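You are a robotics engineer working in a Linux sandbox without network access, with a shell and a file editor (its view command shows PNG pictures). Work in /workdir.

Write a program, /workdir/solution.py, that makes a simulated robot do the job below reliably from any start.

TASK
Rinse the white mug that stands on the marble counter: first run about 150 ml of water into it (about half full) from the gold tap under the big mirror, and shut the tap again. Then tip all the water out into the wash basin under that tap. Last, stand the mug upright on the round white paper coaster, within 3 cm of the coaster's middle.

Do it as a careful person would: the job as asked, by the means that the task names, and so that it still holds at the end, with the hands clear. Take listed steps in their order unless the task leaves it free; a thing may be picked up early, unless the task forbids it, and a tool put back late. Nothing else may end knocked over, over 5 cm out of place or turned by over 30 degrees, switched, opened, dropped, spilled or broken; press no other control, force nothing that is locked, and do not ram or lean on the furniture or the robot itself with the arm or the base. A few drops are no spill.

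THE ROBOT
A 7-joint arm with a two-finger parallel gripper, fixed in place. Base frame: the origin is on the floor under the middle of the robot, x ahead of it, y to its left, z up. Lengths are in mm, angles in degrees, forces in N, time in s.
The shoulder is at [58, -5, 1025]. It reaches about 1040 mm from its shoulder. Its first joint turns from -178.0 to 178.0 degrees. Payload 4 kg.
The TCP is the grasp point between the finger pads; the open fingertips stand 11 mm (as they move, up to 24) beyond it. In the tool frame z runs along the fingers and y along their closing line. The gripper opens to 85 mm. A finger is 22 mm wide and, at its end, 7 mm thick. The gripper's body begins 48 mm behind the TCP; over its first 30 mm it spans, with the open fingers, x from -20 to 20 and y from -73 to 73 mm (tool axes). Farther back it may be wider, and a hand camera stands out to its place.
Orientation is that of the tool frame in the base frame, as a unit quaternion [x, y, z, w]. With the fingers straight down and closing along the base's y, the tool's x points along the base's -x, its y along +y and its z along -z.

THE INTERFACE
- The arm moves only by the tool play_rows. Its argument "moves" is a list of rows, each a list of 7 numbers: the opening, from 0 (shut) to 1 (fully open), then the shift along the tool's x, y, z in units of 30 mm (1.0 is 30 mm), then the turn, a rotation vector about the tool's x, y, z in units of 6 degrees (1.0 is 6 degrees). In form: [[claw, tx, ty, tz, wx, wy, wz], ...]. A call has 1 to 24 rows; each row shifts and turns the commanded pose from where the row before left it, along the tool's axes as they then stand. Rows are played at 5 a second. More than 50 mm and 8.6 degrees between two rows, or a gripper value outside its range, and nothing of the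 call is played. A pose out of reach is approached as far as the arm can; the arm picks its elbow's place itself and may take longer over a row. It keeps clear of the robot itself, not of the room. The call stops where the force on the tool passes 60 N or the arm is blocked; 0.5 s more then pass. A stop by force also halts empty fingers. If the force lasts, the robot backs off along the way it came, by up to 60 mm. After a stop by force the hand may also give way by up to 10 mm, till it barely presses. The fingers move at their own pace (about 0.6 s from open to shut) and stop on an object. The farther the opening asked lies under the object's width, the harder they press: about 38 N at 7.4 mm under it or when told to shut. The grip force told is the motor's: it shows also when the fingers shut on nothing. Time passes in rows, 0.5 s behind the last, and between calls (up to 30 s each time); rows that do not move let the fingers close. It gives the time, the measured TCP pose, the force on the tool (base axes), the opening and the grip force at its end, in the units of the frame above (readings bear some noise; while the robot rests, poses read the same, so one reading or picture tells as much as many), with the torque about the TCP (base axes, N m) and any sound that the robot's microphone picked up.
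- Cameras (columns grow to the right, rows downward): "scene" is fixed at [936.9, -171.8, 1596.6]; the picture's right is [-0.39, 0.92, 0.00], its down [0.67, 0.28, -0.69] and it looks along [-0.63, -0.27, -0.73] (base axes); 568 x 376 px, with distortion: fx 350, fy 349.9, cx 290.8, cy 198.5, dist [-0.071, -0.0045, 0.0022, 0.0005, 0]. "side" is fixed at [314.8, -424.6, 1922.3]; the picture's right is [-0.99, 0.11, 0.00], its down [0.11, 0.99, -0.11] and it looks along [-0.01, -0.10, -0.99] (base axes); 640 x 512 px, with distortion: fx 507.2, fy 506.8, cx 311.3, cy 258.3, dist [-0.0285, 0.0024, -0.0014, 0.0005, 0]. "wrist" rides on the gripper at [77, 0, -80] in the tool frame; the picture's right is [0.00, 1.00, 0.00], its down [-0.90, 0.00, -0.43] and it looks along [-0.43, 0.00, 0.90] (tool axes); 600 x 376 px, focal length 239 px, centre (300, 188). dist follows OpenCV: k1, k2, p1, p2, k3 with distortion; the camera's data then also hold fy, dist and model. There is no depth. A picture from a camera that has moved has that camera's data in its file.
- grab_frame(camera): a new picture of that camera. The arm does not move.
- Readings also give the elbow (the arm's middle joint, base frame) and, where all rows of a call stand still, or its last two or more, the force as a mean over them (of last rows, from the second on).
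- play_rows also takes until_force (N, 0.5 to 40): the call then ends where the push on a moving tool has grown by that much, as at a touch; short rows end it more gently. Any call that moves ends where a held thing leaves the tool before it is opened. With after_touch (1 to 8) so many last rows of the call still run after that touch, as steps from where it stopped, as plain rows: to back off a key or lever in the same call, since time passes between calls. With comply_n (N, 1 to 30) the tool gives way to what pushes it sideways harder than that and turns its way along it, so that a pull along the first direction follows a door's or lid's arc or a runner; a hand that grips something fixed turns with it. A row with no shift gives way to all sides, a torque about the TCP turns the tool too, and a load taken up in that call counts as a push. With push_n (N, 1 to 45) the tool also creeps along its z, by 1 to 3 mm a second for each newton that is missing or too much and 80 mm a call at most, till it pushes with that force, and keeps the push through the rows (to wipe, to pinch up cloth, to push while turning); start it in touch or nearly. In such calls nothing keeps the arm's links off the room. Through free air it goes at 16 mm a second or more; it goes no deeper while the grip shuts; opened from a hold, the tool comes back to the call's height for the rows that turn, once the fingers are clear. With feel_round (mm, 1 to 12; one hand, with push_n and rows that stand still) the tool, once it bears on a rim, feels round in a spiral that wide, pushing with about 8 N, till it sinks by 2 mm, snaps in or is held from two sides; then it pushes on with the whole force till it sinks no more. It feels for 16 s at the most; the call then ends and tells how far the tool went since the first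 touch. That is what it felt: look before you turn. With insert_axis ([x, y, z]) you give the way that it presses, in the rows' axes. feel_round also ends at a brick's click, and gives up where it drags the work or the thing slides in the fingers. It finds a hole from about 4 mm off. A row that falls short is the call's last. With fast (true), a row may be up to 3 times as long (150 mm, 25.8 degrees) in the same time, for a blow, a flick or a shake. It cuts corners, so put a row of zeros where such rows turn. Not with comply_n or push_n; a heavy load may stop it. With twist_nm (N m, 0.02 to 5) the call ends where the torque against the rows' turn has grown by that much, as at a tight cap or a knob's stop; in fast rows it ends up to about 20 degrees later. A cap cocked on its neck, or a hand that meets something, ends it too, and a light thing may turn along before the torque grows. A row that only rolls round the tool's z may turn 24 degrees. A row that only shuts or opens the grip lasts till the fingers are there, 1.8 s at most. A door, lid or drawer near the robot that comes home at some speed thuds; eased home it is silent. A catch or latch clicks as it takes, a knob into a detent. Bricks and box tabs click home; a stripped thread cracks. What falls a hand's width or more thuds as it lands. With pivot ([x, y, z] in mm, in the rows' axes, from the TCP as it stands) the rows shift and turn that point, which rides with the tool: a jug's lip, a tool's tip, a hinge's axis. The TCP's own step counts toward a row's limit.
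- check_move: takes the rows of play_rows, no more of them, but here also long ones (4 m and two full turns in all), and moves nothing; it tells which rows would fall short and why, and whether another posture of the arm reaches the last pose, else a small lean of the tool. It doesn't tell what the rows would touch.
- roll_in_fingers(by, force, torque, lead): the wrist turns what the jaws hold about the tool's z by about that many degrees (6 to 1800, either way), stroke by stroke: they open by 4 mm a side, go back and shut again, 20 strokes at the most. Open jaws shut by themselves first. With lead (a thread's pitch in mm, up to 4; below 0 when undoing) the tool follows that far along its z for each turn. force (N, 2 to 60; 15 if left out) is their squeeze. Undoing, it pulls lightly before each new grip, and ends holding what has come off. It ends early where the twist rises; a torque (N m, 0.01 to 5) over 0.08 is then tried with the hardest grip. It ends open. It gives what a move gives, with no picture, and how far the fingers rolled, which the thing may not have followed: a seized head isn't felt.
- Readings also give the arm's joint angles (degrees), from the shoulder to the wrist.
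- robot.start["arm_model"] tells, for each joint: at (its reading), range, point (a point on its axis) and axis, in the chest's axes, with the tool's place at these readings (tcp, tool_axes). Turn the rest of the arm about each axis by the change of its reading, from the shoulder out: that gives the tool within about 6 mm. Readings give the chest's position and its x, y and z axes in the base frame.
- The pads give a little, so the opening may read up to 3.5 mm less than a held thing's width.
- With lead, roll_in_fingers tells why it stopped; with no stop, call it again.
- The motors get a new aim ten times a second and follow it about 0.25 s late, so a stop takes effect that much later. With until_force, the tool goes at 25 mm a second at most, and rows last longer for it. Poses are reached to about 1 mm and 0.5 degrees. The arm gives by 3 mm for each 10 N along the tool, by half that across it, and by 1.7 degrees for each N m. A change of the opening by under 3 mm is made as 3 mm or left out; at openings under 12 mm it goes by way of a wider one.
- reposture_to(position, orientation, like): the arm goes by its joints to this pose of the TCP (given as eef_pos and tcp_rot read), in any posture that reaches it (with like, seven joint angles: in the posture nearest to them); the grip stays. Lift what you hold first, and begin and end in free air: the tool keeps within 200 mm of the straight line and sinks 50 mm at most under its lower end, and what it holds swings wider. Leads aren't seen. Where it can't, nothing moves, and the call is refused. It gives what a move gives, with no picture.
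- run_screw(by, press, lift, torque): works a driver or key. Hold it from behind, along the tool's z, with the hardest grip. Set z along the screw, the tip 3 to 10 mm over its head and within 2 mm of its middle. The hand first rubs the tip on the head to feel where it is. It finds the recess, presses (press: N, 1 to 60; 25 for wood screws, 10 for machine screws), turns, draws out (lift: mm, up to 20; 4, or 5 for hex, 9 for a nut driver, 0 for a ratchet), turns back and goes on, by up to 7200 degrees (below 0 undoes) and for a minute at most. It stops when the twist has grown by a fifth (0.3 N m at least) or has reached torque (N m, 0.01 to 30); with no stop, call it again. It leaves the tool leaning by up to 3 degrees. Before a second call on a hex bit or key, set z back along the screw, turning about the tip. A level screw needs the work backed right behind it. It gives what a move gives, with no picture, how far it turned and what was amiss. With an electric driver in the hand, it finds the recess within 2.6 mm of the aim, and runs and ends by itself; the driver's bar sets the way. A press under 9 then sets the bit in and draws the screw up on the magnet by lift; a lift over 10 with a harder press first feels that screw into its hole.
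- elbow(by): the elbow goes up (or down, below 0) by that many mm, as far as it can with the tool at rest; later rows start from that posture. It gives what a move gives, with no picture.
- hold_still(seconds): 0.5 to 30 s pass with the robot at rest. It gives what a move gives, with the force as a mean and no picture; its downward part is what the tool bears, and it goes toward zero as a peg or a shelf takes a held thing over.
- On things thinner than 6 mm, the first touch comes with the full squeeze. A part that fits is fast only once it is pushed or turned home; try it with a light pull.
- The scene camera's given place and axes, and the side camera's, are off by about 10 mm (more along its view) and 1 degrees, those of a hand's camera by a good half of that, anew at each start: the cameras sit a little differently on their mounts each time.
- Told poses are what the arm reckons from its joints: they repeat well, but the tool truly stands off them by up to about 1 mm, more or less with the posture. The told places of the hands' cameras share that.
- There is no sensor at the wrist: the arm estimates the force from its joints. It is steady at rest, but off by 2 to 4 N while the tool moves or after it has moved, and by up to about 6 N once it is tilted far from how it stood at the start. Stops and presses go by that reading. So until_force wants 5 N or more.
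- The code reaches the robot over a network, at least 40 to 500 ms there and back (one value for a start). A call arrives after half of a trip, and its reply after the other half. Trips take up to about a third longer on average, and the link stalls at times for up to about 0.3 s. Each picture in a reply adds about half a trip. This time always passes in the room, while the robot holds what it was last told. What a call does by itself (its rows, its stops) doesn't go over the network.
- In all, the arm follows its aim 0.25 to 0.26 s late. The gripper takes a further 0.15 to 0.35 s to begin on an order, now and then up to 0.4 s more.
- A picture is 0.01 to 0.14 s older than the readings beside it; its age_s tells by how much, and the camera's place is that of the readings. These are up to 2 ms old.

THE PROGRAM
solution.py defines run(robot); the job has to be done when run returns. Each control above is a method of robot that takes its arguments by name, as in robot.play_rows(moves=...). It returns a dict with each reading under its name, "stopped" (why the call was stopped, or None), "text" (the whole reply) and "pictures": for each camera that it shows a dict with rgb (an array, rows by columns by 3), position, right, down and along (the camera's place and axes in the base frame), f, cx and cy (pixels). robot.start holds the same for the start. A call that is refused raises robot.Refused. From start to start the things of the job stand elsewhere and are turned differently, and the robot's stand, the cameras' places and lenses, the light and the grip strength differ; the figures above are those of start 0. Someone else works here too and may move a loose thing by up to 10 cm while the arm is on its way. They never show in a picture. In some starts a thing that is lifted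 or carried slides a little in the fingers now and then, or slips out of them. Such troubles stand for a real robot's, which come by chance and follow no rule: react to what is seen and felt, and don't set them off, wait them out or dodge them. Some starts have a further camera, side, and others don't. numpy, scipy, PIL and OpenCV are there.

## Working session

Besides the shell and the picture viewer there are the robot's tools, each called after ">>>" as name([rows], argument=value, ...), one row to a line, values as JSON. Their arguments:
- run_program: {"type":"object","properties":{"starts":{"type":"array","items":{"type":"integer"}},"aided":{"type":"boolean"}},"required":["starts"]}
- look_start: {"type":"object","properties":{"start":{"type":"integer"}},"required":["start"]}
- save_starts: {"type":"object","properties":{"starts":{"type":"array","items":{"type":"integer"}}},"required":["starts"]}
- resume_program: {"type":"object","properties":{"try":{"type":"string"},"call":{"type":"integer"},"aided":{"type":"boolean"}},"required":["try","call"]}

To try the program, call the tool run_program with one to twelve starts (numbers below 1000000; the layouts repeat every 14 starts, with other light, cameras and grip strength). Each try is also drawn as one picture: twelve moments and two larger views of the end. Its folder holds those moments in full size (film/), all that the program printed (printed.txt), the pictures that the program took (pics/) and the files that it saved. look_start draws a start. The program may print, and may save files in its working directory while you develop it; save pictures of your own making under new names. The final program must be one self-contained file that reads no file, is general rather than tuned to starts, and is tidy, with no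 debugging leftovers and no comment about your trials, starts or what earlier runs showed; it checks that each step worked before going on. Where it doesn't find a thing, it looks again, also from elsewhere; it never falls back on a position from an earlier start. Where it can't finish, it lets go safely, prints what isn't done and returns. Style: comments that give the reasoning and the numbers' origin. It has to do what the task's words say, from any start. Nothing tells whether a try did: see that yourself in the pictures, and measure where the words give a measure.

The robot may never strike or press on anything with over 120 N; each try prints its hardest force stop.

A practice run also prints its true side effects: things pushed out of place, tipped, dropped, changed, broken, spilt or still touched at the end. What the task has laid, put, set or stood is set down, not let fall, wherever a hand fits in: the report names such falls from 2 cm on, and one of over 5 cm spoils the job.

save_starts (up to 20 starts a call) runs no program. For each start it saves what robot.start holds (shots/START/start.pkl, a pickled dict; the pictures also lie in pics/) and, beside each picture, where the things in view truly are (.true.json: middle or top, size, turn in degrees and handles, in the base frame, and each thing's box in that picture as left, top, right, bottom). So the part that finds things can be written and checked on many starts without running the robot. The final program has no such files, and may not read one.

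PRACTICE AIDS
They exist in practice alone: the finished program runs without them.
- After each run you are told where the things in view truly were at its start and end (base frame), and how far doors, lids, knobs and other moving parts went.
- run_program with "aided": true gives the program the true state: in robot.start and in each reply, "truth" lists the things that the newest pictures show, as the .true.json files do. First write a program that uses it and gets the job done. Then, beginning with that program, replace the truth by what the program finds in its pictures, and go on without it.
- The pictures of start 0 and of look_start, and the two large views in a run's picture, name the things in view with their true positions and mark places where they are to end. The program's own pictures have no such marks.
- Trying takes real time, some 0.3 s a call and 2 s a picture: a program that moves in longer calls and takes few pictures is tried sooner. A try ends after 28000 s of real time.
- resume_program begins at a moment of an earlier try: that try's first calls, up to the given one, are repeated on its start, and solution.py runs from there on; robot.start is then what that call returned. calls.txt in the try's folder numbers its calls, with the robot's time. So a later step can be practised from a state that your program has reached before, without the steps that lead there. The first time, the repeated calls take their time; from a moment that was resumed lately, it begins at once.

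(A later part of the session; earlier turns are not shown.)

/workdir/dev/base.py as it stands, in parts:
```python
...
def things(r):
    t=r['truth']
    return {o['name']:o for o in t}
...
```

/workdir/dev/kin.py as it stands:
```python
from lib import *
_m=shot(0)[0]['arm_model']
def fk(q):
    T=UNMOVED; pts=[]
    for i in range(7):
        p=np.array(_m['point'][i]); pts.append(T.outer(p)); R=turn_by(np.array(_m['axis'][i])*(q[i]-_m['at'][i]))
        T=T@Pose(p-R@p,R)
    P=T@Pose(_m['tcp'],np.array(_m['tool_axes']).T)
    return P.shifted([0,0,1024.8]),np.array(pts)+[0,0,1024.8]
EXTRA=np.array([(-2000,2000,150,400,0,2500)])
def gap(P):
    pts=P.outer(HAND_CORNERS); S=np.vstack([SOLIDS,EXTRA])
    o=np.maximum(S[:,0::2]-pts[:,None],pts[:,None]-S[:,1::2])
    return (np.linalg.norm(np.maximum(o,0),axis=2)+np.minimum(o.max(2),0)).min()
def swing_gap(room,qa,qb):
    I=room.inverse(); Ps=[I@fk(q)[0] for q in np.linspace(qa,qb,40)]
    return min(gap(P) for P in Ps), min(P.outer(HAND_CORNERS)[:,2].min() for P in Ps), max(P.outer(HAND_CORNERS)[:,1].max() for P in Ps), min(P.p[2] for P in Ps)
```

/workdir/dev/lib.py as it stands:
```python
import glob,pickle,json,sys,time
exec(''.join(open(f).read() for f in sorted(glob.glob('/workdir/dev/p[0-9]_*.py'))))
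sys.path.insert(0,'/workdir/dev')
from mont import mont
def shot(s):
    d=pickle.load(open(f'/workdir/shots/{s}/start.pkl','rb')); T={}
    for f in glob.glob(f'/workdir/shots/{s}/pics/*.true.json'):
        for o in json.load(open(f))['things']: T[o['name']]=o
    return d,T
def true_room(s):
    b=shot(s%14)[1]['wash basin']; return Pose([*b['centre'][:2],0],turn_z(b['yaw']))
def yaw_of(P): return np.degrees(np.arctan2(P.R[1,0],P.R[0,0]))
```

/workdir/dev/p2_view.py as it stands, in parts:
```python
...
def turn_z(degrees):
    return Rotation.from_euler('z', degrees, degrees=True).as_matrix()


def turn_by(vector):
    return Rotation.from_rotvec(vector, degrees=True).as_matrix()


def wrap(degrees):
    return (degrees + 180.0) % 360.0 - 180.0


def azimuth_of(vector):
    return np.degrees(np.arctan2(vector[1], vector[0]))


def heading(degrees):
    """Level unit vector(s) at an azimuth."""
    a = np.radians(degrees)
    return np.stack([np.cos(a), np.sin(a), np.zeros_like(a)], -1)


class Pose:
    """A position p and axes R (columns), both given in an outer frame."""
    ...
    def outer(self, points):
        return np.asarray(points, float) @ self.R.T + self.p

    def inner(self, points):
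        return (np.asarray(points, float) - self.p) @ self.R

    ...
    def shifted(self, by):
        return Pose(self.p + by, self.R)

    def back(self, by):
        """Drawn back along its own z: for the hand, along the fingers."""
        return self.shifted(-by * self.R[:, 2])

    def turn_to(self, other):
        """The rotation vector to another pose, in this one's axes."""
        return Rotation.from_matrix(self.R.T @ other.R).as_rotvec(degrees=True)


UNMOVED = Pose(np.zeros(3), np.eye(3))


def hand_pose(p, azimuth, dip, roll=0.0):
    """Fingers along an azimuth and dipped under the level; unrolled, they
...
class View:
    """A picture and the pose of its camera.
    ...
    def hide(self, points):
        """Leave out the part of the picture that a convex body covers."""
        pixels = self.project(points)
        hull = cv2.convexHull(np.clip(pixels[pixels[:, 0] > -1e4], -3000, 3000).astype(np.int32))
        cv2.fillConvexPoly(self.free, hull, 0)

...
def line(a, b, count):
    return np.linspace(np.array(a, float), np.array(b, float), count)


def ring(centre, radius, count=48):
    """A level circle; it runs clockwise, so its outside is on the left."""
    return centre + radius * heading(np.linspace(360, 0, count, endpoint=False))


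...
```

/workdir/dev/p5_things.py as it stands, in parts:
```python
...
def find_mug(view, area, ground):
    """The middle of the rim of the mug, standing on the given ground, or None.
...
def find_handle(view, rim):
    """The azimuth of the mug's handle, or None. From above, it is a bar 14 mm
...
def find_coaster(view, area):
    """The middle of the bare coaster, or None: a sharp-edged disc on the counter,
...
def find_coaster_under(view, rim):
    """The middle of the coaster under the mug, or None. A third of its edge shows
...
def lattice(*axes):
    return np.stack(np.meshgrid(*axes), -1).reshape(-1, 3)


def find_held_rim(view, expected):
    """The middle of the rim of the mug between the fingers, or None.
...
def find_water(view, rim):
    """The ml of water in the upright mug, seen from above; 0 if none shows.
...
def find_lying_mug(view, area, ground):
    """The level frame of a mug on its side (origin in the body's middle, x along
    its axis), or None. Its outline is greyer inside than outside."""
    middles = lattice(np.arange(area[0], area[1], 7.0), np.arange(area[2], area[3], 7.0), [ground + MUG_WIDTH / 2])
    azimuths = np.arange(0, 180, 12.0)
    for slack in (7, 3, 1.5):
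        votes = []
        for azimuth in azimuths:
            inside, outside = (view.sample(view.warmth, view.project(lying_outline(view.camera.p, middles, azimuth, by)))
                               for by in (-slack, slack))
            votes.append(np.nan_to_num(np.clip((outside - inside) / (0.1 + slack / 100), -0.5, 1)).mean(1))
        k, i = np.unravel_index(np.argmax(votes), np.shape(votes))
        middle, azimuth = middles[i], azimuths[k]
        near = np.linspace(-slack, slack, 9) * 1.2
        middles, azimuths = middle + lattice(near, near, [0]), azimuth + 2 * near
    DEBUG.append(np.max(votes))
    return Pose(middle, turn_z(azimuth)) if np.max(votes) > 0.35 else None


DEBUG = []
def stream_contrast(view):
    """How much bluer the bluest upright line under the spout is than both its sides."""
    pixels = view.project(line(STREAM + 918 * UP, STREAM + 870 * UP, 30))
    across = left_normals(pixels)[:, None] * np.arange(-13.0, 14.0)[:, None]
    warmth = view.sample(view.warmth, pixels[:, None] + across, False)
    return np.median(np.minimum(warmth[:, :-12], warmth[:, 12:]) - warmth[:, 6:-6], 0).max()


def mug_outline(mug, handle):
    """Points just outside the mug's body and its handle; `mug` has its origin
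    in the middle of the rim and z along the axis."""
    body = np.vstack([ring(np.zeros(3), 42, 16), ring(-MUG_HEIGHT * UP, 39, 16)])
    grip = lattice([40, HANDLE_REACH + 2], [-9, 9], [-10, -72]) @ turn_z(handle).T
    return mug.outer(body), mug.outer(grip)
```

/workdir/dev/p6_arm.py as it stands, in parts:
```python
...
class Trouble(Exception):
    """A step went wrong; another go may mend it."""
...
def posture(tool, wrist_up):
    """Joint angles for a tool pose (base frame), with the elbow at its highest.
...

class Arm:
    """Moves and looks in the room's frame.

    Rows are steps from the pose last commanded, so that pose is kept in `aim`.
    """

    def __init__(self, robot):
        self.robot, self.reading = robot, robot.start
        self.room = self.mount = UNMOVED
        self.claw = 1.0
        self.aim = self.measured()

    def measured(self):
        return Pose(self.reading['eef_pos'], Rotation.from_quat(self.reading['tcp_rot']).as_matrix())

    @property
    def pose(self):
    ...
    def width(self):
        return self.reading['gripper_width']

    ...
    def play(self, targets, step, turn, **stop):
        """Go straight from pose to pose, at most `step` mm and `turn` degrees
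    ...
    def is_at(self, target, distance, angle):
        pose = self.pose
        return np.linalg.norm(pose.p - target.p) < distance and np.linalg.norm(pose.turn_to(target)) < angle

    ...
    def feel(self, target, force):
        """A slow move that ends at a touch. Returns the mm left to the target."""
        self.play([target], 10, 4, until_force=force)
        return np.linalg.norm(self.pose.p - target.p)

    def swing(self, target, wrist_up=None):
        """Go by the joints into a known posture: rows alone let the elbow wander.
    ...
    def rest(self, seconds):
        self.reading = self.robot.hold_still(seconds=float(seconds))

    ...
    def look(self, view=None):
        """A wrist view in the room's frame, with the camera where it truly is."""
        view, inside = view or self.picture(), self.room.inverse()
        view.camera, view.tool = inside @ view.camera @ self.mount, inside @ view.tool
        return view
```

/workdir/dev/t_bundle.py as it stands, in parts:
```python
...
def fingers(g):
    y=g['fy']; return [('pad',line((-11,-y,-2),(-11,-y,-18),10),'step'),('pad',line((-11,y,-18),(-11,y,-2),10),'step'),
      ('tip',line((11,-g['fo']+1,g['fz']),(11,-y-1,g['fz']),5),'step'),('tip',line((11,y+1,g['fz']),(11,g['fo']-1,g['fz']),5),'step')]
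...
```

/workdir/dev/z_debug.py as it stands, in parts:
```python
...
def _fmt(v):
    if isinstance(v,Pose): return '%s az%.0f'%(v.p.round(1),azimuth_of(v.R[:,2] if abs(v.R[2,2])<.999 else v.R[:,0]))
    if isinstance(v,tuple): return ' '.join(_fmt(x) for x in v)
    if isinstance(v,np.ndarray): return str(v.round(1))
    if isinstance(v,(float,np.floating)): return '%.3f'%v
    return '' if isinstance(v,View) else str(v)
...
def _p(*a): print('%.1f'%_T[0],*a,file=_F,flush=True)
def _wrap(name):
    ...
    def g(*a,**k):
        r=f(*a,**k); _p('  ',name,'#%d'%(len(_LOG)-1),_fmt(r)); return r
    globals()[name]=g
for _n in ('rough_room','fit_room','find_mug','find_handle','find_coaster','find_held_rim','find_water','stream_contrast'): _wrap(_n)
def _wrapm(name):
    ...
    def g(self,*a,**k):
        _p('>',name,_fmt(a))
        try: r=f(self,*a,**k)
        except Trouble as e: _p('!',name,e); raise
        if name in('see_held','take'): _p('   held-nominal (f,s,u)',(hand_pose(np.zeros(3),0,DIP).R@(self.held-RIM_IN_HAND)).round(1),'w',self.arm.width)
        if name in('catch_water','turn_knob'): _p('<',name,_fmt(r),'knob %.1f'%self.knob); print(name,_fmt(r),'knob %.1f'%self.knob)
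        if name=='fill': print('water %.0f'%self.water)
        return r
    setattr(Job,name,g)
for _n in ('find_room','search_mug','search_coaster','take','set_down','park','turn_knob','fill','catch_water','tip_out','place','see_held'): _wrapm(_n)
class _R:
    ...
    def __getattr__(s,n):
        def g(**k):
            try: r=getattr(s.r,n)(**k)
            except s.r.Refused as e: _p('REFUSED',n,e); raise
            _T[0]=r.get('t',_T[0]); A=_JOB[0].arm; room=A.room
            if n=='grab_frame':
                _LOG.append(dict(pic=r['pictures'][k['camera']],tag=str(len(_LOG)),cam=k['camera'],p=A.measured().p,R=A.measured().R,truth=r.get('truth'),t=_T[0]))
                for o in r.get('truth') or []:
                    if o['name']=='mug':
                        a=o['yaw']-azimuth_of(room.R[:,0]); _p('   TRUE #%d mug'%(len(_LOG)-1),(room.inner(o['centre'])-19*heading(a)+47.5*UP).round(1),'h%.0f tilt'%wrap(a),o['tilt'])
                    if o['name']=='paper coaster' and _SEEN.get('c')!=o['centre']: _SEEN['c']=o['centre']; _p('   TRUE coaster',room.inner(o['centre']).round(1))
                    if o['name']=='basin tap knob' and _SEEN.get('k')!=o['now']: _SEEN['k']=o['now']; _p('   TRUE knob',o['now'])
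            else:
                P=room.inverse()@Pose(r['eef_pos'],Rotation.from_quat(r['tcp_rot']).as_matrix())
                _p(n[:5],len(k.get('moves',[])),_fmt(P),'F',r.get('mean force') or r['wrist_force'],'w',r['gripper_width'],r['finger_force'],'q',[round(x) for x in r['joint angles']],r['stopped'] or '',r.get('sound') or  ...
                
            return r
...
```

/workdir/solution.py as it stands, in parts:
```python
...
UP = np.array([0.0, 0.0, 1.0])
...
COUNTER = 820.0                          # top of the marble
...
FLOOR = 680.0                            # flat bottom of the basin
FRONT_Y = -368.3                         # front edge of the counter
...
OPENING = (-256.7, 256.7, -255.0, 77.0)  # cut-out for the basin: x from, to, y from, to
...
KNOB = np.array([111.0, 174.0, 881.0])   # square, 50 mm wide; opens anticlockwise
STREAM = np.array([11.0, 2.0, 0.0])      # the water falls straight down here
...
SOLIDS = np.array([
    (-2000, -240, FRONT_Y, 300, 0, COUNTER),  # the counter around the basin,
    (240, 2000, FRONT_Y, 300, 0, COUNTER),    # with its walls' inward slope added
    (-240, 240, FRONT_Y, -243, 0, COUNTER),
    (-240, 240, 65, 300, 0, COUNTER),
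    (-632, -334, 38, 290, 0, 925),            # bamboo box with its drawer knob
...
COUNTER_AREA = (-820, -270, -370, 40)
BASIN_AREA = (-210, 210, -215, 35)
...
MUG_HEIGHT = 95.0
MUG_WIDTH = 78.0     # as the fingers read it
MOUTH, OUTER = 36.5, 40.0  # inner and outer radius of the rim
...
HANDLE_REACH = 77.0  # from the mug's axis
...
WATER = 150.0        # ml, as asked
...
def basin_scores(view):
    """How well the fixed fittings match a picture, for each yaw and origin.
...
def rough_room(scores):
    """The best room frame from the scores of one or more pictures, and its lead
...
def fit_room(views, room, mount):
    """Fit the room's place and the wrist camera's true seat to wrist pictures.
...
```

```bash
cd /workdir && cat > dev/p7_job.py <<'E'


# ---------------------------------------------------------------- places and grips

# The fingers dip by 45 degrees: they take the mug by its sides, the handle
# passes under the palm, and the camera looks straight into the mug. The rim is
# 24 mm above the TCP and 3 mm beyond it, which leaves 5 mm to the palm.
DIP = 45.0
MUG_AXES = hand_pose(np.zeros(3), 0, DIP).R.T  # in the tool frame
RIM_IN_HAND = MUG_AXES @ [3.0, 0.0, 24.0]
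# Pointing along the counter and a little toward the mirror, the hand fits
# lengthwise into the basin and passes in front of the spout.
ALONG = 160.0
TRAVEL = 1100.0  # the TCP's height for swings: 50 mm of sinking still clear the spout
CARRY = 25.0     # a carried mug's foot over the counter
# The drinking glasses, 88 mm high, stand left of this; there the mug is carried over them.
GLASSES_X, OVER_GLASSES = -600.0, 105.0
PARK = np.array([-55.0, -120.0, FLOOR + MUG_HEIGHT])  # the rim, with the foot clear of drain and stream
# Where a fallen mug is laid to be stood up: its mouth to the left, with room for the hand there.
BED = Pose([26.0, -128.0, FLOOR + MUG_WIDTH / 2], turn_z(195))

# Points on the open hand (tool frame): fingertips, body, camera and wrist.
HAND_POINTS = np.vstack([lattice([-11, 11], [-50, 50], [12]), lattice([-20, 20], [-73, 73], [-48, -78]),
                         lattice([60, 95], [-45, 0, 45], [-80]),
                         *(ring(-z * UP, 48, 8) for z in range(130, 331, 40))])

BASIN_VIEW = hand_pose((0, -200, 1150), 90, 60)
KNOB_VIEW = hand_pose((130, -60, 1080), 90, 50)
STREAM_VIEW = hand_pose((120, -70, 980), 140, 35)
# The first two of these cover the counter between them; the others see behind things.
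COUNTER_VIEWS = [hand_pose(p, azimuth, 52) for p, azimuth in (
    ((-130, -170, TRAVEL), 155), ((-380, -170, TRAVEL), 155),
    ((-480, -300, TRAVEL), 140), ((-280, -330, TRAVEL), 135))]
BASIN_VIEWS = [hand_pose(p, azimuth, 55) for p, azimuth in (((60, -150, TRAVEL), ALONG), ((170, -190, TRAVEL), 140))]


def clearance(points):
    """The least distance of some points from the solids; negative inside one."""
    outside = np.maximum(SOLIDS[:, 0::2] - points[:, None], points[:, None] - SOLIDS[:, 1::2])
    return (np.linalg.norm(np.maximum(outside, 0), axis=2) + np.minimum(outside.max(2), 0)).min()


def square(centre, half):
    return (centre[0] - half, centre[0] + half, centre[1] - half, centre[1] + half)


def at_height(pose, z):
    return Pose([*pose.p[:2], z], pose.R)


def hand_for(rim, azimuth, dip=DIP, held=RIM_IN_HAND):
    """The hand's pose that has the held mug's rim at a place."""
    hand = hand_pose(rim, azimuth, dip)
    return hand.shifted(-hand.R @ held)


def mug_in_hand(hand, held=RIM_IN_HAND):
    """The held mug's frame: origin in the rim's middle, z along its axis."""
    return hand @ Pose(held, MUG_AXES)


def grips_from_above(azimuths, leans):
    """Poses of the hand about the origin, upright or leaning out of a wall's way."""
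    return [Pose(np.zeros(3), turn_by([lean, 0, 0]) @ hand_pose(np.zeros(3), azimuth, dip).R)
            for azimuth in azimuths for dip in (60, 75, 90, 105, 120) for lean in leans]


# ---------------------------------------------------------------- the job

class Job:
    def __init__(self, robot):
        self.robot, self.arm = robot, Arm(robot)
        self.rim = None      # where the standing mug was last seen
        self.handle = None   # its handle's azimuth; in the hand, from the fingers' azimuth
        self.held = None     # the rim in the tool frame, while the mug is in the hand
        self.coaster = None
        self.knob = 0.0      # how far the knob is turned
        self.tap_open = False
        self.water = 0.0     # ml in the mug

    # ------------------------------------------------------------ looking round

    def rise(self):
        """Straight up to the height for swings, from under the spout by way of its front."""
        arm, pose = self.arm, self.arm.pose
        if pose.p[2] < TRAVEL - 25:
            if abs(pose.p[0] - STREAM[0]) < 170 and pose.p[1] > -110 and pose.p[2] < 950:
                pose = Pose([pose.p[0], -110, max(pose.p[2], 800)], pose.R)
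                arm.go(pose)
            arm.go(at_height(pose, TRAVEL))

    def view_from(self, pose):
        self.rise()
        self.arm.swing(pose)
        return self.arm.look()

    def find_room(self):
        """Find the washstand in the first pictures, then fit it from close by."""
        arm = self.arm
        arm.room = arm.mount = UNMOVED
        scores = [basin_scores(View(picture, measured(self.robot.start) if name == 'wrist' else None))
                  for name, picture in self.robot.start['pictures'].items()]
        lookout = np.array([*measured(self.robot.start).p[:2], 1190.0])
        arm.go(at_height(arm.pose, lookout[2]))
        for aside in (0, 60, -60, None):
            room, lead = rough_room(scores)
            if lead > 1.0 or aside is None:  # one fitting more than any rival has
                arm.room = room
                arm.swing(BASIN_VIEW)
                views = [arm.picture()]
                scores.append(basin_scores(views[0]))
                room, mount, share = fit_room(views, rough_room(scores[-1:])[0], UNMOVED)
                if share > 0.55:  # a true fit matches about 0.8, the rest being hidden or glaring
                    break
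            if aside is None:
                raise Trouble('the basin was not found')
            # Turning on the spot is safe wherever the furniture is.
            arm.room = UNMOVED
            arm.swing(hand_pose(lookout, azimuth_of(lookout) + aside, 50))
            scores.append(basin_scores(arm.picture()))
        arm.room, arm.mount = room, mount
        for pose in (*COUNTER_VIEWS[:2], KNOB_VIEW):
            arm.swing(pose)
            views.append(arm.picture())
        arm.room, arm.mount, share = fit_room(views, room, mount)
        if share < 0.55:
            raise Trouble('the pictures of the washstand do not agree')
        for view in views:
            rim = find_mug(arm.look(view), COUNTER_AREA, COUNTER)
            self.rim = self.rim if rim is None else rim

    def search_mug(self):
        """If the mug is lost, look for it from one place after another, and stand it up if need be."""
        if self.rim is not None or self.held is not None:
            return
        self.handle = None
        regions = [(COUNTER_VIEWS, COUNTER_AREA, COUNTER), (BASIN_VIEWS, BASIN_AREA, FLOOR)]
        over_basin = self.arm.pose.p[0] > OPENING[0]
        for poses, area, ground in regions[::-1] if over_basin else regions:
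            lying = None
            for pose in poses:
                view = self.view_from(pose)
                self.rim = find_mug(view, area, ground)
                if self.rim is not None:
                    return
                lying = lying or find_lying_mug(view, area, ground)
            if lying:
                return self.stand_up(lying)
        raise Trouble('the mug was not found')

    def search_coaster(self):
        """If the coaster's place isn't known, look for it with the mug out of the way."""
        if self.coaster is not None:
            return
        if self.held is not None or self.rim[2] > COUNTER:
            self.take()
            self.park()
        for pose in COUNTER_VIEWS:
            self.coaster = find_coaster(self.view_from(pose), COUNTER_AREA)
            if self.coaster is not None:
                return
        raise Trouble('the coaster was not found')

    def see_mug(self):
        """Look at the standing mug again. Returns the view and how far the mug has moved."""
        view, before = self.arm.look(), self.rim
        self.rim = find_mug(view, square(before, 130), before[2] - MUG_HEIGHT)
        if self.rim is None:
            raise Trouble('the mug is not where it was')
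        return view, np.linalg.norm(self.rim - before)

    def see_lying(self, mug):
        """Look at the lying mug again; its new frame points the same way as the old one."""
        view, area, ground = self.arm.look(), square(mug.p, 50), mug.p[2] - MUG_WIDTH / 2
        self.rim = find_mug(view, area, ground)
        seen = find_lying_mug(view, area, ground)
        if seen is None or self.rim is not None:
            raise Trouble('the mug does not lie where it seemed to')
        return seen if seen.R[:, 0] @ mug.R[:, 0] > 0 else seen @ HALF_TURN

    def see_held(self):
        """Measure where the mug now sits in the fingers; returns the view."""
        view = self.arm.look()
        rim = find_held_rim(view, mug_in_hand(view.tool, self.held))
        if rim is not None:
            self.held = view.tool.inner(rim)
        return view

    # ------------------------------------------------------------ taking and setting down

    def strain(self, poses, wrist_up=True):
        """How bad the worst of some poses of the hand is: 0 if it keeps 15 mm from
        the solids and the joints have room, and over 120 if it would touch."""
        def one(hand):
            elbow, _, _, roll = posture(self.arm.room @ hand, wrist_up)[3:]
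            return (8 * max(15 - clearance(hand.outer(HAND_POINTS)), 0)
                    + 3 * max(35 - elbow, elbow - 132, 0) + 10 * max(abs(roll) - 165, 0))
        return max(map(one, poses))

    def best_azimuth(self, rim, choices):
        """The least awkward way for the fingers to point at a mug there, and its cost."""
        costs = [self.strain([hand_for(rim, azimuth).back(by) for by in (0, 60, 120)]) + abs(wrap(azimuth - ALONG))
                 for azimuth in choices]
        return choices[np.argmin(costs)], min(costs)

    def hover(self, wish):
        """A pose, pointing about as wished, from which the camera sees the mug from above."""
        poses = {azimuth: hand_for(self.rim, azimuth).back(120).shifted(80 * UP) for azimuth in range(90, 221, 10)}
        return poses[min(poses, key=lambda azimuth: abs(azimuth - wish) + self.strain(
            [at_height(poses[azimuth], z) for z in np.linspace(poses[azimuth].p[2], TRAVEL, 5)]))]

    def inspect(self):
        """Find the standing mug's exact place and its handle."""
        arm, hover = self.arm, self.hover(ALONG)
        if not arm.is_at(hover, 160, 40) or not arm.wrist_up:
            self.rise()
            # In this posture the wrist has the room to roll the mug over later.
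            arm.swing(at_height(hover, TRAVEL), wrist_up=True)
        for aside in (0, 0, -30, 30):
            arm.go(self.hover(ALONG + aside))
            view, moved = self.see_mug()
            handle = find_handle(view, self.rim)
            if handle is not None or moved > 15:
                self.handle = handle
            if self.handle is not None and moved < 15:
                return
        raise Trouble("the mug's handle was not found")

    def take(self):
        """Pick the mug up, unless it is in the hand already."""
        arm = self.arm
        if self.held is not None:
            return
        for _ in range(2):
            self.inspect()
            # Within 25 degrees the handle stays under the palm and clear of the fingers.
            azimuth, cost = self.best_azimuth(self.rim, self.handle + np.arange(155, 206, 5))
            if cost < 120 and abs(wrap(azimuth - ALONG)) < 50:
                break
            self.turn_mug()
        else:
            raise Trouble('the hand has no room at the mug')

        # Someone may move the mug while the hand comes. At both of these distances the
        # fingertips are still above the rim, and it has to stand still from look to look.
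        distance = 110
        for _ in range(8):
            arm.go(hand_for(self.rim, azimuth).back(distance))
            _, moved = self.see_mug()
            if moved > 15:
                raise Trouble('the mug was moved')
            if moved < 2.5 and distance == 70:
                break
            distance = 70 if moved < 4 else 110
        else:
            raise Trouble('the mug does not stand still')

        missing = arm.feel(hand_for(self.rim, azimuth), 8)
        rim = find_held_rim(arm.look(), mug_in_hand(arm.pose))
        self.close_on_mug(missing < 5 and rim is not None and np.linalg.norm(rim - self.rim) < 7)
        self.held, self.handle = arm.pose.inner(self.rim), wrap(self.handle - azimuth)
        self.carry(arm.pose.shifted(CARRY * UP), step=12)

    def close_on_mug(self, in_place):
        """Grip, if the mug is in place; draw back unless the fingers then read its width."""
        if in_place:
            self.arm.grip(0.0)
        if abs(self.arm.width - MUG_WIDTH) > 3.5:  # the pads give by up to that much
            self.let_go()
            raise Trouble('the mug did not come between the fingers')

    def let_go(self):
        self.arm.grip(1.0)
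        self.arm.go(self.arm.pose.back(110), step=25)

    def carry(self, *poses, step=30, turn=6):
        """Move with the mug, gently enough for the water, and notice if it is lost."""
        try:
            self.arm.go(*poses, step=step, turn=turn)
        finally:
            self.check_held()

    def check_held(self):
        if self.arm.width < MUG_WIDTH - 20:
            self.rim = self.held = self.handle = None
            self.arm.grip(1.0)
            raise Trouble('the mug slipped out of the fingers')

    def holding(self, rim, azimuth=ALONG, dip=DIP):
        return hand_for(rim, azimuth, dip, self.held)

    def lower(self, hand):
        """Bring the hand down to about this pose, until the mug is felt to rest."""
        self.carry(hand.shifted(12 * UP), step=20)
        # The force reading is only good for 5 N, so a light touch counts only at the right height.
        for force in (6, 6, 10):
            if self.arm.feel(hand.shifted(-8 * UP), force) < 11:
                break
        self.check_held()

    def set_down(self, rim, azimuth):
        """Stand the mug at a place and draw back. Returns a last view into it and the rim's place in that."""
        self.carry(self.holding(rim + CARRY * UP, azimuth))
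        view = self.see_held()
        self.lower(self.holding(rim, azimuth))
        self.rim, seen = np.array([*self.arm.pose.outer(self.held)[:2], rim[2]]), view.tool.outer(self.held)
        self.held, self.handle = None, None if self.handle is None else self.handle + azimuth
        self.let_go()
        return view, seen

    def way_to(self, rim):
        """The hand's stops on the way to a place of the rim on the counter or in the
        basin: low over the counter, down at the basin's end and along its front."""
        here = self.arm.pose.outer(self.held)
        edge, low = np.array([-190, -140, COUNTER + MUG_HEIGHT + CARRY]), np.array([-110, -140, 820.0])
        over_counter, to_counter = here[0] < edge[0] - 10 and here[2] > COUNTER + 60, rim[2] > COUNTER + 60
        way = []
        if here[0] < GLASSES_X:
            way += [[x, here[1], COUNTER + MUG_HEIGHT + OVER_GLASSES] for x in (here[0], GLASSES_X + 120)]
        if over_counter and not to_counter:
            way += [edge, low]
        elif to_counter and not over_counter and here[2] < edge[2] - 15:
            way += [[*here[:2], max(here[2], low[2])], low, edge]
        if not to_counter and max(here[0], rim[0]) > STREAM[0] + 40:
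            way.append([max(here[0], rim[0]), *low[1:]])  # round the stream and the spout
        return [self.holding(np.array(stop, float)) for stop in way]

    def park(self):
        """Stand the mug in the basin, and note the water that shows in it."""
        if self.held is not None:
            self.carry(*self.way_to(PARK), self.holding(PARK + CARRY * UP))
            self.water = find_water(*self.set_down(PARK, ALONG)) or self.water

    def bring(self, rim):
        """Carry the mug to a place over the basin. If it has slid toward the
        fingertips on the way, stand it down and take it afresh."""
        for _ in range(3):
            self.take()
            self.carry(*self.way_to(rim), self.holding(rim))
            view = self.see_held()
            if np.linalg.norm(self.held - RIM_IN_HAND) < 11 and self.arm.width > MUG_WIDTH - 3.5:
                return view
            self.park()
        raise Trouble('the mug keeps sliding in the fingers')

    # ------------------------------------------------------------ a mug that fell or stands awkwardly

    def move_mug(self, mug, target, grips, see):
        """Take the mug from above and put it down in the basin, turned about the vertical.

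        `mug` and `target` are level frames with the place to grip as their origin,
        `grips` are the hand's possible poses in them, and `see` finds the frame anew.
        """
        arm = self.arm

        def way_down(hand):
            return [hand.back(by) for by in np.linspace((hand.p[2] - TRAVEL) / hand.R[2, 2], 0, 5)]

        def way_over(grip, turn):
            lifted = mug.p + (OVER_GLASSES if mug.p[0] < GLASSES_X else CARRY) * UP
            return ([Pose(p, mug.R) @ grip for p in line(lifted, [*target.p[:2], lifted[2]], 4)]
                    + [Pose(target.p + CARRY * UP, mug.R @ turn_z(by)) @ grip for by in np.linspace(0, turn, 19)])

        def strain(choice):
            grip, turn = choice
            return self.strain(way_down(mug @ grip) + way_over(grip, turn) + way_down(target @ grip)[-2:], False)

        # The last joint cannot turn right round, so the long way may be the only one.
        turn = mug.turn_to(target)[2]
        choices = [(grip, by) for grip in grips for by in (turn, turn - np.copysign(360, turn))]
        grip, turn = min(choices, key=lambda c: strain(c) + 150 * (1 + c[0].R[2, 2]) + abs(c[1]) / 20)
        if strain((grip, turn)) > 160:
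            raise Trouble('the hand has no room at the mug')
        self.rise()
        arm.swing(way_down(mug @ grip)[0], wrist_up=False)
        arm.go((mug @ grip).back(120))
        mug, before = see(mug), mug
        turn -= before.turn_to(mug)[2]
        arm.go((mug @ grip).back(60))
        # The fingertips stand 11 mm beyond the TCP, so they pass the widest part even 6 mm short.
        self.close_on_mug(arm.feel(mug @ grip, 8) < 6)
        self.rim = None
        try:
            self.carry(*way_over(grip, turn), turn=8)
            self.lower(target @ grip)
        finally:
            if arm.claw == 0:
                self.let_go()

    def turn_mug(self):
        """Bring the standing mug to its place in the basin, with the handle toward the usual grip."""
        def frame(rim, handle):
            return Pose(rim - 20 * UP, turn_z(handle))

        def see(_):
            self.see_mug()
            return frame(self.rim, self.handle)

        self.move_mug(frame(self.rim, self.handle), frame(PARK, ALONG + 180),
                      grips_from_above((-35, 0, 35, 145, 180, 215), [0]), see)
        self.rim, self.handle = PARK, ALONG + 180

    def stand_up(self, mug):
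        """Lay the fallen mug ready, take it by its mouth in the usual grip, and swing
        the hand over it. Only then does the camera tell the mouth from the foot for sure."""
        arm = self.arm
        self.water = 0.0
        self.shut_tap()
        # 3 mm more than usual keep the fingers off the handle, which now lies beside them.
        held = RIM_IN_HAND + MUG_AXES @ [3.0, 0.0, 0.0]
        for _ in range(2):
            self.move_mug(mug, BED, [grip.shifted(3 * UP) for grip in grips_from_above((0, 180), (-20, 0, 20))],
                          self.see_lying)
            above = BED @ hand_pose((20, 0, 130), 0, 90)
            self.rise()
            arm.swing(at_height(above, TRAVEL), wrist_up=False)
            arm.go(above)
            mug = self.see_lying(BED)
            rim, azimuth = mug.outer([MUG_HEIGHT / 2, 0, 0]), azimuth_of(mug.R[:, 0])
            hand = hand_for(rim, azimuth, DIP + 90, held)
            arm.go(hand.back(80))
            self.close_on_mug(arm.feel(hand, 8) < 5)
            arm.look()
            # The foot's edge swings 103 mm under the rim's middle.
            over = [hand_for(at_height(BED, FLOOR + 120).outer([MUG_HEIGHT / 2, 0, 0]), azimuth, dip, held)
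                    for dip in np.linspace(DIP + 90, DIP, 7)]
            self.carry(*over)
            if find_held_rim(arm.look(), mug_in_hand(arm.pose, held)) is not None:
                self.held = held
                self.set_down(PARK, azimuth)
                return
            self.carry(*over[::-1])
            self.lower(hand)
            self.let_go()
            arm.go(above)
            mug = self.see_lying(mug @ HALF_TURN)
        raise Trouble('the mug could not be stood up')

    # ------------------------------------------------------------ the tap

    def turn_knob(self, angle, twist):
        """Turn the knob to an angle, or until the twist shows its stop, and
        tell whether water then runs."""
        arm = self.arm

        def on_knob(turned):
            return hand_pose(KNOB, 90 + turned, 50).back(3)

        self.park()
        self.rise()
        arm.swing(hand_pose(KNOB_VIEW.p, 90 + self.knob, 50), wrist_up=False)
        arm.claw = 0.8  # 68 mm: enough for the knob, and clear of the spout's foot
        arm.go(on_knob(self.knob).back(150), on_knob(self.knob).back(45))
        if arm.feel(on_knob(self.knob), 10) < 6:
            arm.grip(0.4)
            if 45 < arm.width < 58:
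                self.tap_open = True
                arm.play([on_knob(angle)], 10, 3, twist_nm=twist)
                self.knob = max(wrap(azimuth_of(arm.pose.R[:, 2]) - 90), 0.0)
        arm.grip(0.8)
        arm.go(arm.pose.back(150), Pose(KNOB_VIEW.p, arm.pose.R))
        arm.grip(1.0)
        arm.swing(at_height(STREAM_VIEW, TRAVEL), wrist_up=True)
        arm.go(STREAM_VIEW)
        return stream_contrast(arm.look()) > 0.035  # a stream gives 0.1 or more, the grain 0.01

    def open_tap(self):
        # 20 degrees give about 14 ml/s: ten seconds for the mug, so that the
        # link's delays cost only a few ml.
        if self.knob < 10 and not self.turn_knob(20, 1.0) and self.knob < 10:
            raise Trouble('the tap did not open')

    def shut_tap(self):
        # Aim 5 degrees past the stop: the arm and the pads give before the twist is felt.
        if self.tap_open and (self.turn_knob(-5, 0.6) or self.knob > 3):
            raise Trouble('the tap still runs')
        self.tap_open = False

    # ------------------------------------------------------------ water in, water out

    def fill(self):
        """Hold the mug in the stream until it has about the ml asked for, and shut the tap."""
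        self.search_mug()
        if self.water < WATER - 25:
            self.open_tap()
            beside = STREAM - 90 * heading(ALONG) + 822 * UP
            view = self.bring(beside)
            self.water = find_water(view, view.tool.outer(self.held))
            if self.water < WATER - 25:
                self.water += self.catch_water(beside, WATER - self.water)
            self.park()
            if self.water < WATER - 25:
                raise Trouble('the mug has too little water')
        self.shut_tap()
        if self.water > WATER + 35:
            self.tip_out()
            raise Trouble('the mug had too much water')

    def catch_water(self, beside, wanted):
        """Tilt the mug back, so that the camera over it stays dry, and move it into
        the stream. The weight's growth tells the flow. Returns the ml caught."""
        arm = self.arm
        outside, inside = (self.holding(rim, dip=22) for rim in (beside, beside + 78 * heading(ALONG)))
        self.carry(outside)
        self.carry(inside)
        # The stream meets the mouth 0.8 s before that call ends. It will leave it
        # 0.4 s into the next move, which begins after the link's delay.
        began, delay, flow = arm.reading['t'] - 0.8, 0.3, 14.0
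        times, weights = [], []
        while True:
            caught = flow * (arm.reading['t'] + delay + 0.4 - began)
            left = (wanted - caught) / flow
            if left < (0.5 + delay) / 2:
                break
            seconds, before = 1.0 if left > 2.6 else max(left - delay, 0.5), arm.reading['t']
            arm.rest(seconds)
            self.check_held()
            delay = (delay + arm.reading['t'] - before - seconds) / 2
            times.append(arm.reading['t'] - seconds / 2)
            weights.append(-arm.reading['mean force'][2] / 9.81e-3)
            if len(times) >= 4:
                flow = np.median(np.diff(weights) / np.diff(times))
                if flow < 3:
                    caught = 0.0
                    break
        self.carry(outside, self.holding(beside))
        return caught

    def tip_out(self):
        """Roll the hand over the middle of the basin until the mug leans by 113 degrees.

        Rolling first and lowering the wrist later lets the water run over the rim
        ahead of the finger, and keeps the camera above it.
        """
        for _ in range(3):
            self.bring(np.array([-60.0, -130.0, 850.0]))
            poses = [hand_pose(self.arm.pose.p, ALONG, dip, roll)
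                     for dip, roll in ((DIP, 0), (43, 60), (35, 105), (25, 132), (18, 155))]
            self.carry(poses[1], turn=7)
            self.carry(*poses[2:], turn=4)
            self.arm.rest(2.5)  # for the last drops
            self.carry(*poses[-2::-1], turn=8)
            view = self.see_held()
            self.water = find_water(view, view.tool.outer(self.held))
            if self.water == 0:
                return
        raise Trouble('water is left in the mug')

    def rinse(self):
        self.fill()
        self.search_coaster()  # while the hand is free and the mug is off the counter
        self.tip_out()

    # ------------------------------------------------------------ the coaster

    def place(self):
        """Stand the mug on the coaster and see that it is there."""
        self.search_mug()
        self.search_coaster()
        self.take()
        # The mug hides the counter for 100 mm ahead, so the last look is from 150 mm.
        distance = 200
        for _ in range(6):
            azimuth, _ = self.best_azimuth(self.coaster + MUG_HEIGHT * UP, np.arange(120, 200, 5.0))
            ahead = self.coaster + (MUG_HEIGHT + CARRY) * UP - distance * heading(azimuth)
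            ahead[1] = max(ahead[1], FRONT_Y + 45)  # never carry it out over the floor
            self.carry(*self.way_to(ahead), self.holding(ahead, azimuth))
            view, before = self.see_held(), self.coaster
            hide_mug(view, mug_in_hand(view.tool, self.held), self.handle)
            self.coaster = find_coaster(view, square(before, 130))
            if self.coaster is None:
                raise Trouble('the coaster is not where it was')
            moved = np.linalg.norm(self.coaster - before)
            if moved < 7 and distance == 150:
                break
            distance = 150 if moved < 15 else 200
        self.set_down(self.coaster + MUG_HEIGHT * UP, azimuth)

        # From a slant, the coaster's near part shows around the mug's foot.
        for aside in (0, -25):
            self.arm.go(hand_for(self.rim - 170 * heading(azimuth + aside) + 75 * UP, azimuth + aside))
            view, _ = self.see_mug()
            hide_mug(view, Pose(self.rim, np.eye(3)), self.handle)
            self.coaster = find_coaster_under(view, self.rim)
            if self.coaster is not None and np.linalg.norm((self.coaster - self.rim)[:2]) < 15:
                return self.rise()
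        raise Trouble('the mug is not in the middle of the coaster')

    # ------------------------------------------------------------ when things go wrong

    def attempt(self, step, goes):
        for go in range(goes):
            try:
                return step()
            except Trouble as trouble:
                if go == goes - 1:
                    raise
                print(f'Trying again, as {trouble}.')

    def leave_safe(self):
        """Stand the mug down, shut the tap and lift the hand, as far as each still works."""
        for step in (self.park, self.shut_tap, self.rise):
            try:
                self.attempt(step, 2)
            except (Trouble, self.robot.Refused) as trouble:
                print(f'Could not leave things safe: {trouble}.')


def run(robot):
    job = Job(robot)
    steps = [('find the washstand', job.find_room, 2), ('rinse the mug', job.rinse, 8),
             ('stand the mug on the coaster', job.place, 5)]
    for number, (_, step, goes) in enumerate(steps):
        try:
            job.attempt(step, goes)
        except (Trouble, robot.Refused) as trouble:
            print(f'Stopping, as {trouble}. Not done: ' + ', '.join(name for name, _, _ in steps[number:]) + '.')
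            if number > 0:
                job.leave_safe()
            return
    print('The mug is rinsed and stands on the coaster.')
E
python3 - <<'E'
s=open('/workdir/dev/p5_things.py').read()
a=s.index('def mug_outline')
s=s[:a]+'''def hide_mug(view, mug, handle):
    """Leave the mug, which is round and grey like the coaster, out of a view.
    `mug` has its origin in the middle of the rim and z along the axis."""
    view.hide(mug.outer(np.vstack([ring(np.zeros(3), OUTER + 2, 16), ring(-MUG_HEIGHT * UP, OUTER - 1, 16)])))
    view.hide(mug.outer(lattice([OUTER, HANDLE_REACH + 2], [-9, 9], [-10, -72]) @ turn_z(handle).T))
'''
s=s.replace("np.max(votes) > 0.35","np.max(votes) > 0.42")
open('/workdir/dev/p5_things.py','w').write(s)
s=open('/workdir/dev/p2_view.py').read()
s=s.replace("UNMOVED = Pose(np.zeros(3), np.eye(3))\n","UNMOVED = Pose(np.zeros(3), np.eye(3))\nHALF_TURN = Pose(np.zeros(3), turn_z(180))\n")
open('/workdir/dev/p2_view.py','w').write(s)
s=open('/workdir/dev/p6_arm.py').read()
s=s.replace('''    def measured(self):
        return Pose(self.reading['eef_pos'], Rotation.from_quat(self.reading['tcp_rot']).as_matrix())

''','').replace('self.measured()','measured(self.reading)')
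s=s.replace('''class Arm:''','''def measured(reading):
    return Pose(reading['eef_pos'], Rotation.from_quat(reading['tcp_rot']).as_matrix())


class Arm:''')
open('/workdir/dev/p6_arm.py','w').write(s)
s=open('/workdir/dev/z_debug.py').read()
s=s.replace('A.measured()','measured(A.reading)').replace("'find_coaster',","'find_coaster','find_coaster_under','find_lying_mug',")
s=s.replace("'see_held'): _wrapm","'see_held','stand_up','move_mug','turn_mug','inspect'): _wrapm")
s=s.replace("r=f(*a,**k); _p('  ',name,'#%d'%(len(_LOG)-1),_fmt(r)); return r","r=f(*a,**k); _p('  ',name,'#%d'%(len(_LOG)-1),_fmt(r),'votes %.2f'%DEBUG[-1] if name=='find_lying_mug' else ''); return r")
s=s.replace("_p('>',name,_fmt(a))","_p('>',name,_fmt(a[:2]))")
s=s.replace("""'h%.0f tilt'%wrap(a),o['tilt'])""","""'h%.0f tilt'%wrap(a),o['tilt'],*(() if o['tilt']<8 else ('centre',room.inner(o['centre']).round(),'handle',room.inner(o['handles'][0]).round())))""")
open('/workdir/dev/z_debug.py','w').write(s)
s=open('/workdir/dev/kin.py').read().replace('HAND_CORNERS','HAND_POINTS'); open('/workdir/dev/kin.py','w').write(s)
E
cat dev/build.sh
cat > dev/y_drop.py <<'E'

# ======== drop practice ========
def run(robot):
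    import random
    job=Job(robot); arm=job.arm; job.find_room()
    rnd=random.Random(int(robot.start['eef_pos'][0]*10+robot.start['joint angles'][3]*100))
    for n in range(3):
        kind=KINDS[(n+rnd.randrange(len(KINDS)))%len(KINDS)] if False else rnd.choice(KINDS)
        print('DROP',kind); _p('DROP',kind)
        try:
            job.attempt(lambda:(job.search_mug(),job.take()),5)
            if kind=='edge':
                rim=np.array([rnd.uniform(-250,-170),rnd.uniform(-170,-110),940.]); job.carry(*job.way_to(rim),job.holding(rim))
            elif kind=='fill':
                beside = STREAM - 90 * heading(ALONG) + 822 * UP; job.bring(beside); job.carry(job.holding(beside,dip=22)); job.carry(job.holding(beside+rnd.choice((40,78))*heading(ALONG),dip=22))
            elif kind=='pour':
                job.bring(np.array([-60.0, -130.0, 850.0]))
                poses=[hand_pose(arm.pose.p, ALONG, dip, roll) for dip, roll in ((DIP, 0), (43, 60), (35, 105), (25, 132), (18, 155))]
                job.carry(*poses[1:rnd.choice((2,3,4,5))],turn=8)
            arm.grip(1.0); arm.rest(2.0); job.rim=job.held=job.handle=None
            job.attempt(lambda:(job.search_mug(),job.take()),4)
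            print('recovered',arm.reading['t'])
        except Trouble as e:
            print('FAILED',e); break
    job.leave_safe()
KINDS=['edge','edge','fill','pour','pour']
E
cat > dev/build.sh <<'E'
#!/bin/sh
cd /workdir
cat dev/p[0-9]_*.py > solution.py
case "$1" in
 final) ;;
 "") cat dev/z_debug.py >> solution.py;;
 *) cat dev/y_$1.py dev/z_debug.py >> solution.py;;
esac
python3 -m pyflakes solution.py 2>/dev/null; python3 -c "import ast;ast.parse(open('solution.py').read())"
E
dev/build.sh drop
cat > /tmp/a.py <<'E'
import sys; sys.path.insert(0,'/workdir/dev')
from kin import *
import lib
np.set_printoptions(suppress=True,linewidth=200)
class R: start=shot(0)[0]
class Stop(Exception): pass
for s in (4,7,8):
    j=Job(R); j.arm.room=true_room(s)
    def rise(): raise Stop
    j.rise=rise; bad=0; n=0; t=time.time(); rnd=np.random.default_rng(0); out=[]
    for i in range(14):
        m=Pose([rnd.uniform(-165,165),rnd.uniform(-175,-30),719],turn_z(rnd.uniform(0,360)))
        try: j.move_mug(m,BED,[g.shifted(3*UP) for g in grips_from_above((0,180),(-20,0,20))],None)
        except Stop as e:
            L=e.__traceback__.tb_next.tb_frame.f_locals; out.append('%.0f/%.0f'%(L['strain']((L['grip'],L['turn'])),np.degrees(np.arccos(-L['grip'].R[2,2]))))
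        except Trouble: out.append('X%s%.0f'%(m.p[:2].round(),yaw_of(m)))
    print(s,*out,'%.1fs each'%((time.time()-t)/14))
for s in range(14):
    j=Job(R); j.arm.room=true_room(s); T=shot(s)[1]; m=j.arm.room.inner(T['mug']['centre'])+[-19,0,48]
    print(s,m.round(),j.best_azimuth(m,np.arange(155,206,5)),j.best_azimuth(PARK,np.arange(135,186,5)),_f:=round(azimuth_of(j.__setattr__('rim',m) or j.hover(160).R[:,2])),[np.round(posture(j.arm.room@p,True))[3:].tolist() for p in COUNTER_VIEWS[2:]+BASIN_VIEWS])
E
python3 /tmp/a.py | sed 's/np.float64//g; s/np.int64//g; s/\.0,/,/g'
```

```text
#!/bin/sh
# build.sh [final]
cd /workdir; cat dev/p[0-9]_*.py > solution.py; [ "$1" = final ] || cat dev/z_debug.py >> solution.py; python3 -c "import ast;ast.parse(open('solution.py').read())"
4 0/0 89/15 0/20 51/0 0/0 0/20 49/15 0/20 0/0 0/30 0/0 0/15 52/25 0/15 0.6s each
7 0/0 89/15 0/15 0/0 0/0 0/20 0/0 16/15 0/0 0/30 0/0 0/15 5/25 0/0 0.6s each
8 0/0 0/0 0/15 0/0 0/0 0/0 0/0 0/0 0/0 0/36 0/0 0/15 90/15 0/0 0.5s each
0 [-365. -208.  915.] ((160), (0.0)) ((160), (0.0)) 160 [[76, -165, -43, 156.0], [108, -165, -35, 156.0], [87, 144, -76, -86.0], [97, 143, -72, -87.0]]
1 [-667. -183.  915.] ((160), (0.0)) ((160), (0.0)) 160 [[116, -165, -35, 157.0], [130, 163, -51, -152.0], [79, 149, -96, -61.0], [77, 148, -94, -66.0]]
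2 [-365. -159.  915.] ((160), (0.0)) ((160), (0.0)) 160 [[48, -165, -55, 154.0], [93, -158, -40, 144.0], [91, 144, -67, -98.0], [104, 144, -62, -101.0]]
3 [-391. -249.  915.] ((160), (0.0)) ((160), (0.0)) 160 [[56, -161, -53, 148.0], [98, -153, -41, 136.0], [99, 143, -67, -95.0], [110, 143, -64, -97.0]]
4 [-474. -174.  915.] ((160), (0.0)) ((160), (0.0)) 160 [[45, -168, -55, 161.0], [91, -165, -38, 156.0], [81, 145, -70, -98.0], [96, 144, -62, -102.0]]
5 [-422. -181.  915.] ((160), (0.0)) ((160), (0.0)) 160 [[60, -169, -49, 162.0], [98, -168, -35, 161.0], [80, 144, -74, -93.0], [93, 144, -67, -96.0]]
6 [-482. -194.  915.] ((160), (0.0)) ((160), (0.0)) 160 [[60, -169, -49, 162.0], [98, -168, -35, 161.0], [80, 144, -74, -93.0], [93, 144, -67, -96.0]]
7 [-538. -337.  915.] ((160), (0.0)) ((160), (0.0)) 150 [[40, -162, -61, 150.0], [89, -153, -44, 135.0], [98, 144, -62, -102.0], [111, 145, -59, -106.0]]
8 [-329.  -43.  915.] ((160), (0.0)) ((160), (0.0)) 160 [[112, -159, -37, 147.0], [129, -172, -46, 167.0], [87, 149, -92, -62.0], [85, 148, -91, -65.0]]
9 [-420.  -66.  915.] ((160), (0.0)) ((160), (0.0)) 160 [[45, -168, -55, 161.0], [91, -165, -38, 156.0], [81, 145, -70, -98.0], [96, 144, -62, -102.0]]
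10 [-383. -270.  915.] ((160), (0.0)) ((160), (0.0)) 160 [[76, -165, -43, 156.0], [108, -165, -35, 156.0], [87, 144, -76, -86.0], [97, 143, -72, -87.0]]
11 [-466. -331.  915.] ((160), (0.0)) ((160), (0.0)) 160 [[65, -165, -47, 155.0], [102, -161, -37, 150.0], [89, 144, -72, -91.0], [101, 143, -68, -93.0]]
12 [-383. -211.  915.] ((160), (0.0)) ((160), (0.0)) 160 [[87, -160, -41, 148.0], [116, -159, -37, 147.0], [94, 144, -79, -79.0], [100, 144, -77, -79.0]]
13 [-441. -196.  915.] ((160), (0.0)) ((160), (0.0)) 160 [[65, -165, -47, 155.0], [102, -161, -37, 150.0], [89, 144, -72, -91.0], [101, 143, -68, -93.0]]
```

>>> run_program(starts=[0,4,8], aided=true)

```text
start 0: the program ran to its end; ended at 181 s after 77 calls; force stops 0; side effects: none; picture: runs/014_start0/film.png
truly, at the start (base frame, mm): mug middle [517.0, -416.0, 867.0], turned 180.0 degrees; wash basin middle [171.0, -624.0, 601.0], turned 180.0 degrees; right coaster top [676.0, -440.0, 820.0], turned 164.0 degrees
truly, at the end (base frame, mm): mug middle [130.0, -626.0, 729.0], turned -172.0 degrees; wash basin middle [171.0, -624.0, 601.0], turned 180.0 degrees; right coaster top [676.0, -440.0, 820.0], turned 164.0 degrees; basin tap knob middle [60.0, -798.0, 879.0], turned to 0.0 degrees (shut 0.0, open 90.0)
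truly, parts that move: bamboo box drawer slides from 0 (shut) to 150 (open) mm: 0 at the start, 0 to 0 on the way, 0 at the end; basin tap knob turns from 0 (shut) to 90 (open) degrees: 0 at the start, 0 to 0 on the way, 0 at the end; wash basin stopper turns from 0 (shut) to 90 (open) degrees: 90 at the start, 90 to 90 on the way, 90 at the end; top supply drawer slides from 0 (shut) to 360 (open) mm: 0 at the start, 0 to 0 on the way, 0 at the end
DROP fill
Trying again, as the mug was not found.
Trying again, as the mug was not found.
Trying again, as the mug was not found.
FAILED the mug was not found
t 180.7

start 4: the program ran to its end; ended at 242 s after 85 calls; force stops 0; side effects: mug tipped; picture: runs/014_start4/film.png
truly, at the start (base frame, mm): mug middle [726.0, -500.0, 867.0], turned 180.0 degrees; wash basin middle [271.0, -674.0, 601.0], turned -180.0 degrees; right coaster top [608.0, -643.0, 820.0], turned 1.0 degrees
truly, at the end (base frame, mm): mug middle [336.0, -568.0, 728.0], turned -49.0 degrees; wash basin middle [271.0, -674.0, 601.0], turned -180.0 degrees; right coaster top [608.0, -643.0, 820.0], turned 1.0 degrees; basin tap knob middle [160.0, -848.0, 879.0], turned to 0.0 degrees (shut 0.0, open 90.0); soap dish middle [420.0, -825.0, 826.0], turned 162.0 degrees; guest soap middle [422.0, -834.0, 835.0], turned -150.0 degrees; paper coaster middle [608.0, -643.0, 820.0], turned -20.0 degrees; wash basin stopper middle [275.0, -652.0, 679.0], turned to 90.0 degrees (shut 0.0, open 90.0)
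truly, parts that move: bamboo box drawer slides from 0 (shut) to 150 (open) mm: 0 at the start, 0 to 0 on the way, 0 at the end; basin tap knob turns from 0 (shut) to 90 (open) degrees: 0 at the start, 0 to 0 on the way, 0 at the end; wash basin stopper turns from 0 (shut) to 90 (open) degrees: 90 at the start, 90 to 90 on the way, 90 at the end
DROP pour
Trying again, as a pose was out of reach.
Trying again, as the mug is not where it was.
Trying again, as the mug did not come between the fingers.
FAILED the mug does not lie where it seemed to
t 241.3

start 8: the program ran to its end; ended at 116 s after 63 calls; force stops 0; side effects: mug was dropped, not set down; mug was let fall 9 cm into its place; picture: runs/014_start8/film.png
truly, at the start (base frame, mm): mug middle [531.0, 231.0, 867.0], turned -90.0 degrees; wash basin middle [574.0, -79.0, 601.0], turned -90.0 degrees; right coaster top [442.0, 464.0, 820.0], turned 22.0 degrees; basin tap knob middle [748.0, -190.0, 879.0], turned to 0.0 degrees (shut 0.0, open 90.0)
truly, at the end (base frame, mm): mug middle [403.0, 20.0, 727.0], turned 177.0 degrees; wash basin middle [574.0, -79.0, 601.0], turned -90.0 degrees; right coaster top [442.0, 464.0, 820.0], turned 22.0 degrees; basin tap knob middle [748.0, -190.0, 879.0], turned to 0.0 degrees (shut 0.0, open 90.0); soap dish middle [725.0, 70.0, 826.0], turned -108.0 degrees; guest soap middle [734.0, 72.0, 835.0], turned -60.0 degrees; wash basin stopper middle [552.0, -75.0, 679.0], turned to 90.0 degrees (shut 0.0, open 90.0)
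truly, parts that move: basin tap knob turns from 0 (shut) to 90 (open) degrees: 0 at the start, 0 to 0 on the way, 0 at the end; bamboo box drawer slides from 0 (shut) to 150 (open) mm: 0 at the start, 0 to 0 on the way, 0 at the end; wash basin stopper turns from 0 (shut) to 90 (open) degrees: 90 at the start, 90 to 90 on the way, 90 at the end; top supply drawer slides from 0 (shut) to 360 (open) mm: 0 at the start, 0 to 0 on the way, 0 at the end
DROP pour
Trying again, as the mug's handle was not found.
Trying again, as the mug's handle was not found.
Trying again, as the mug's handle was not found.
FAILED the mug's handle was not found
t 116.0
```

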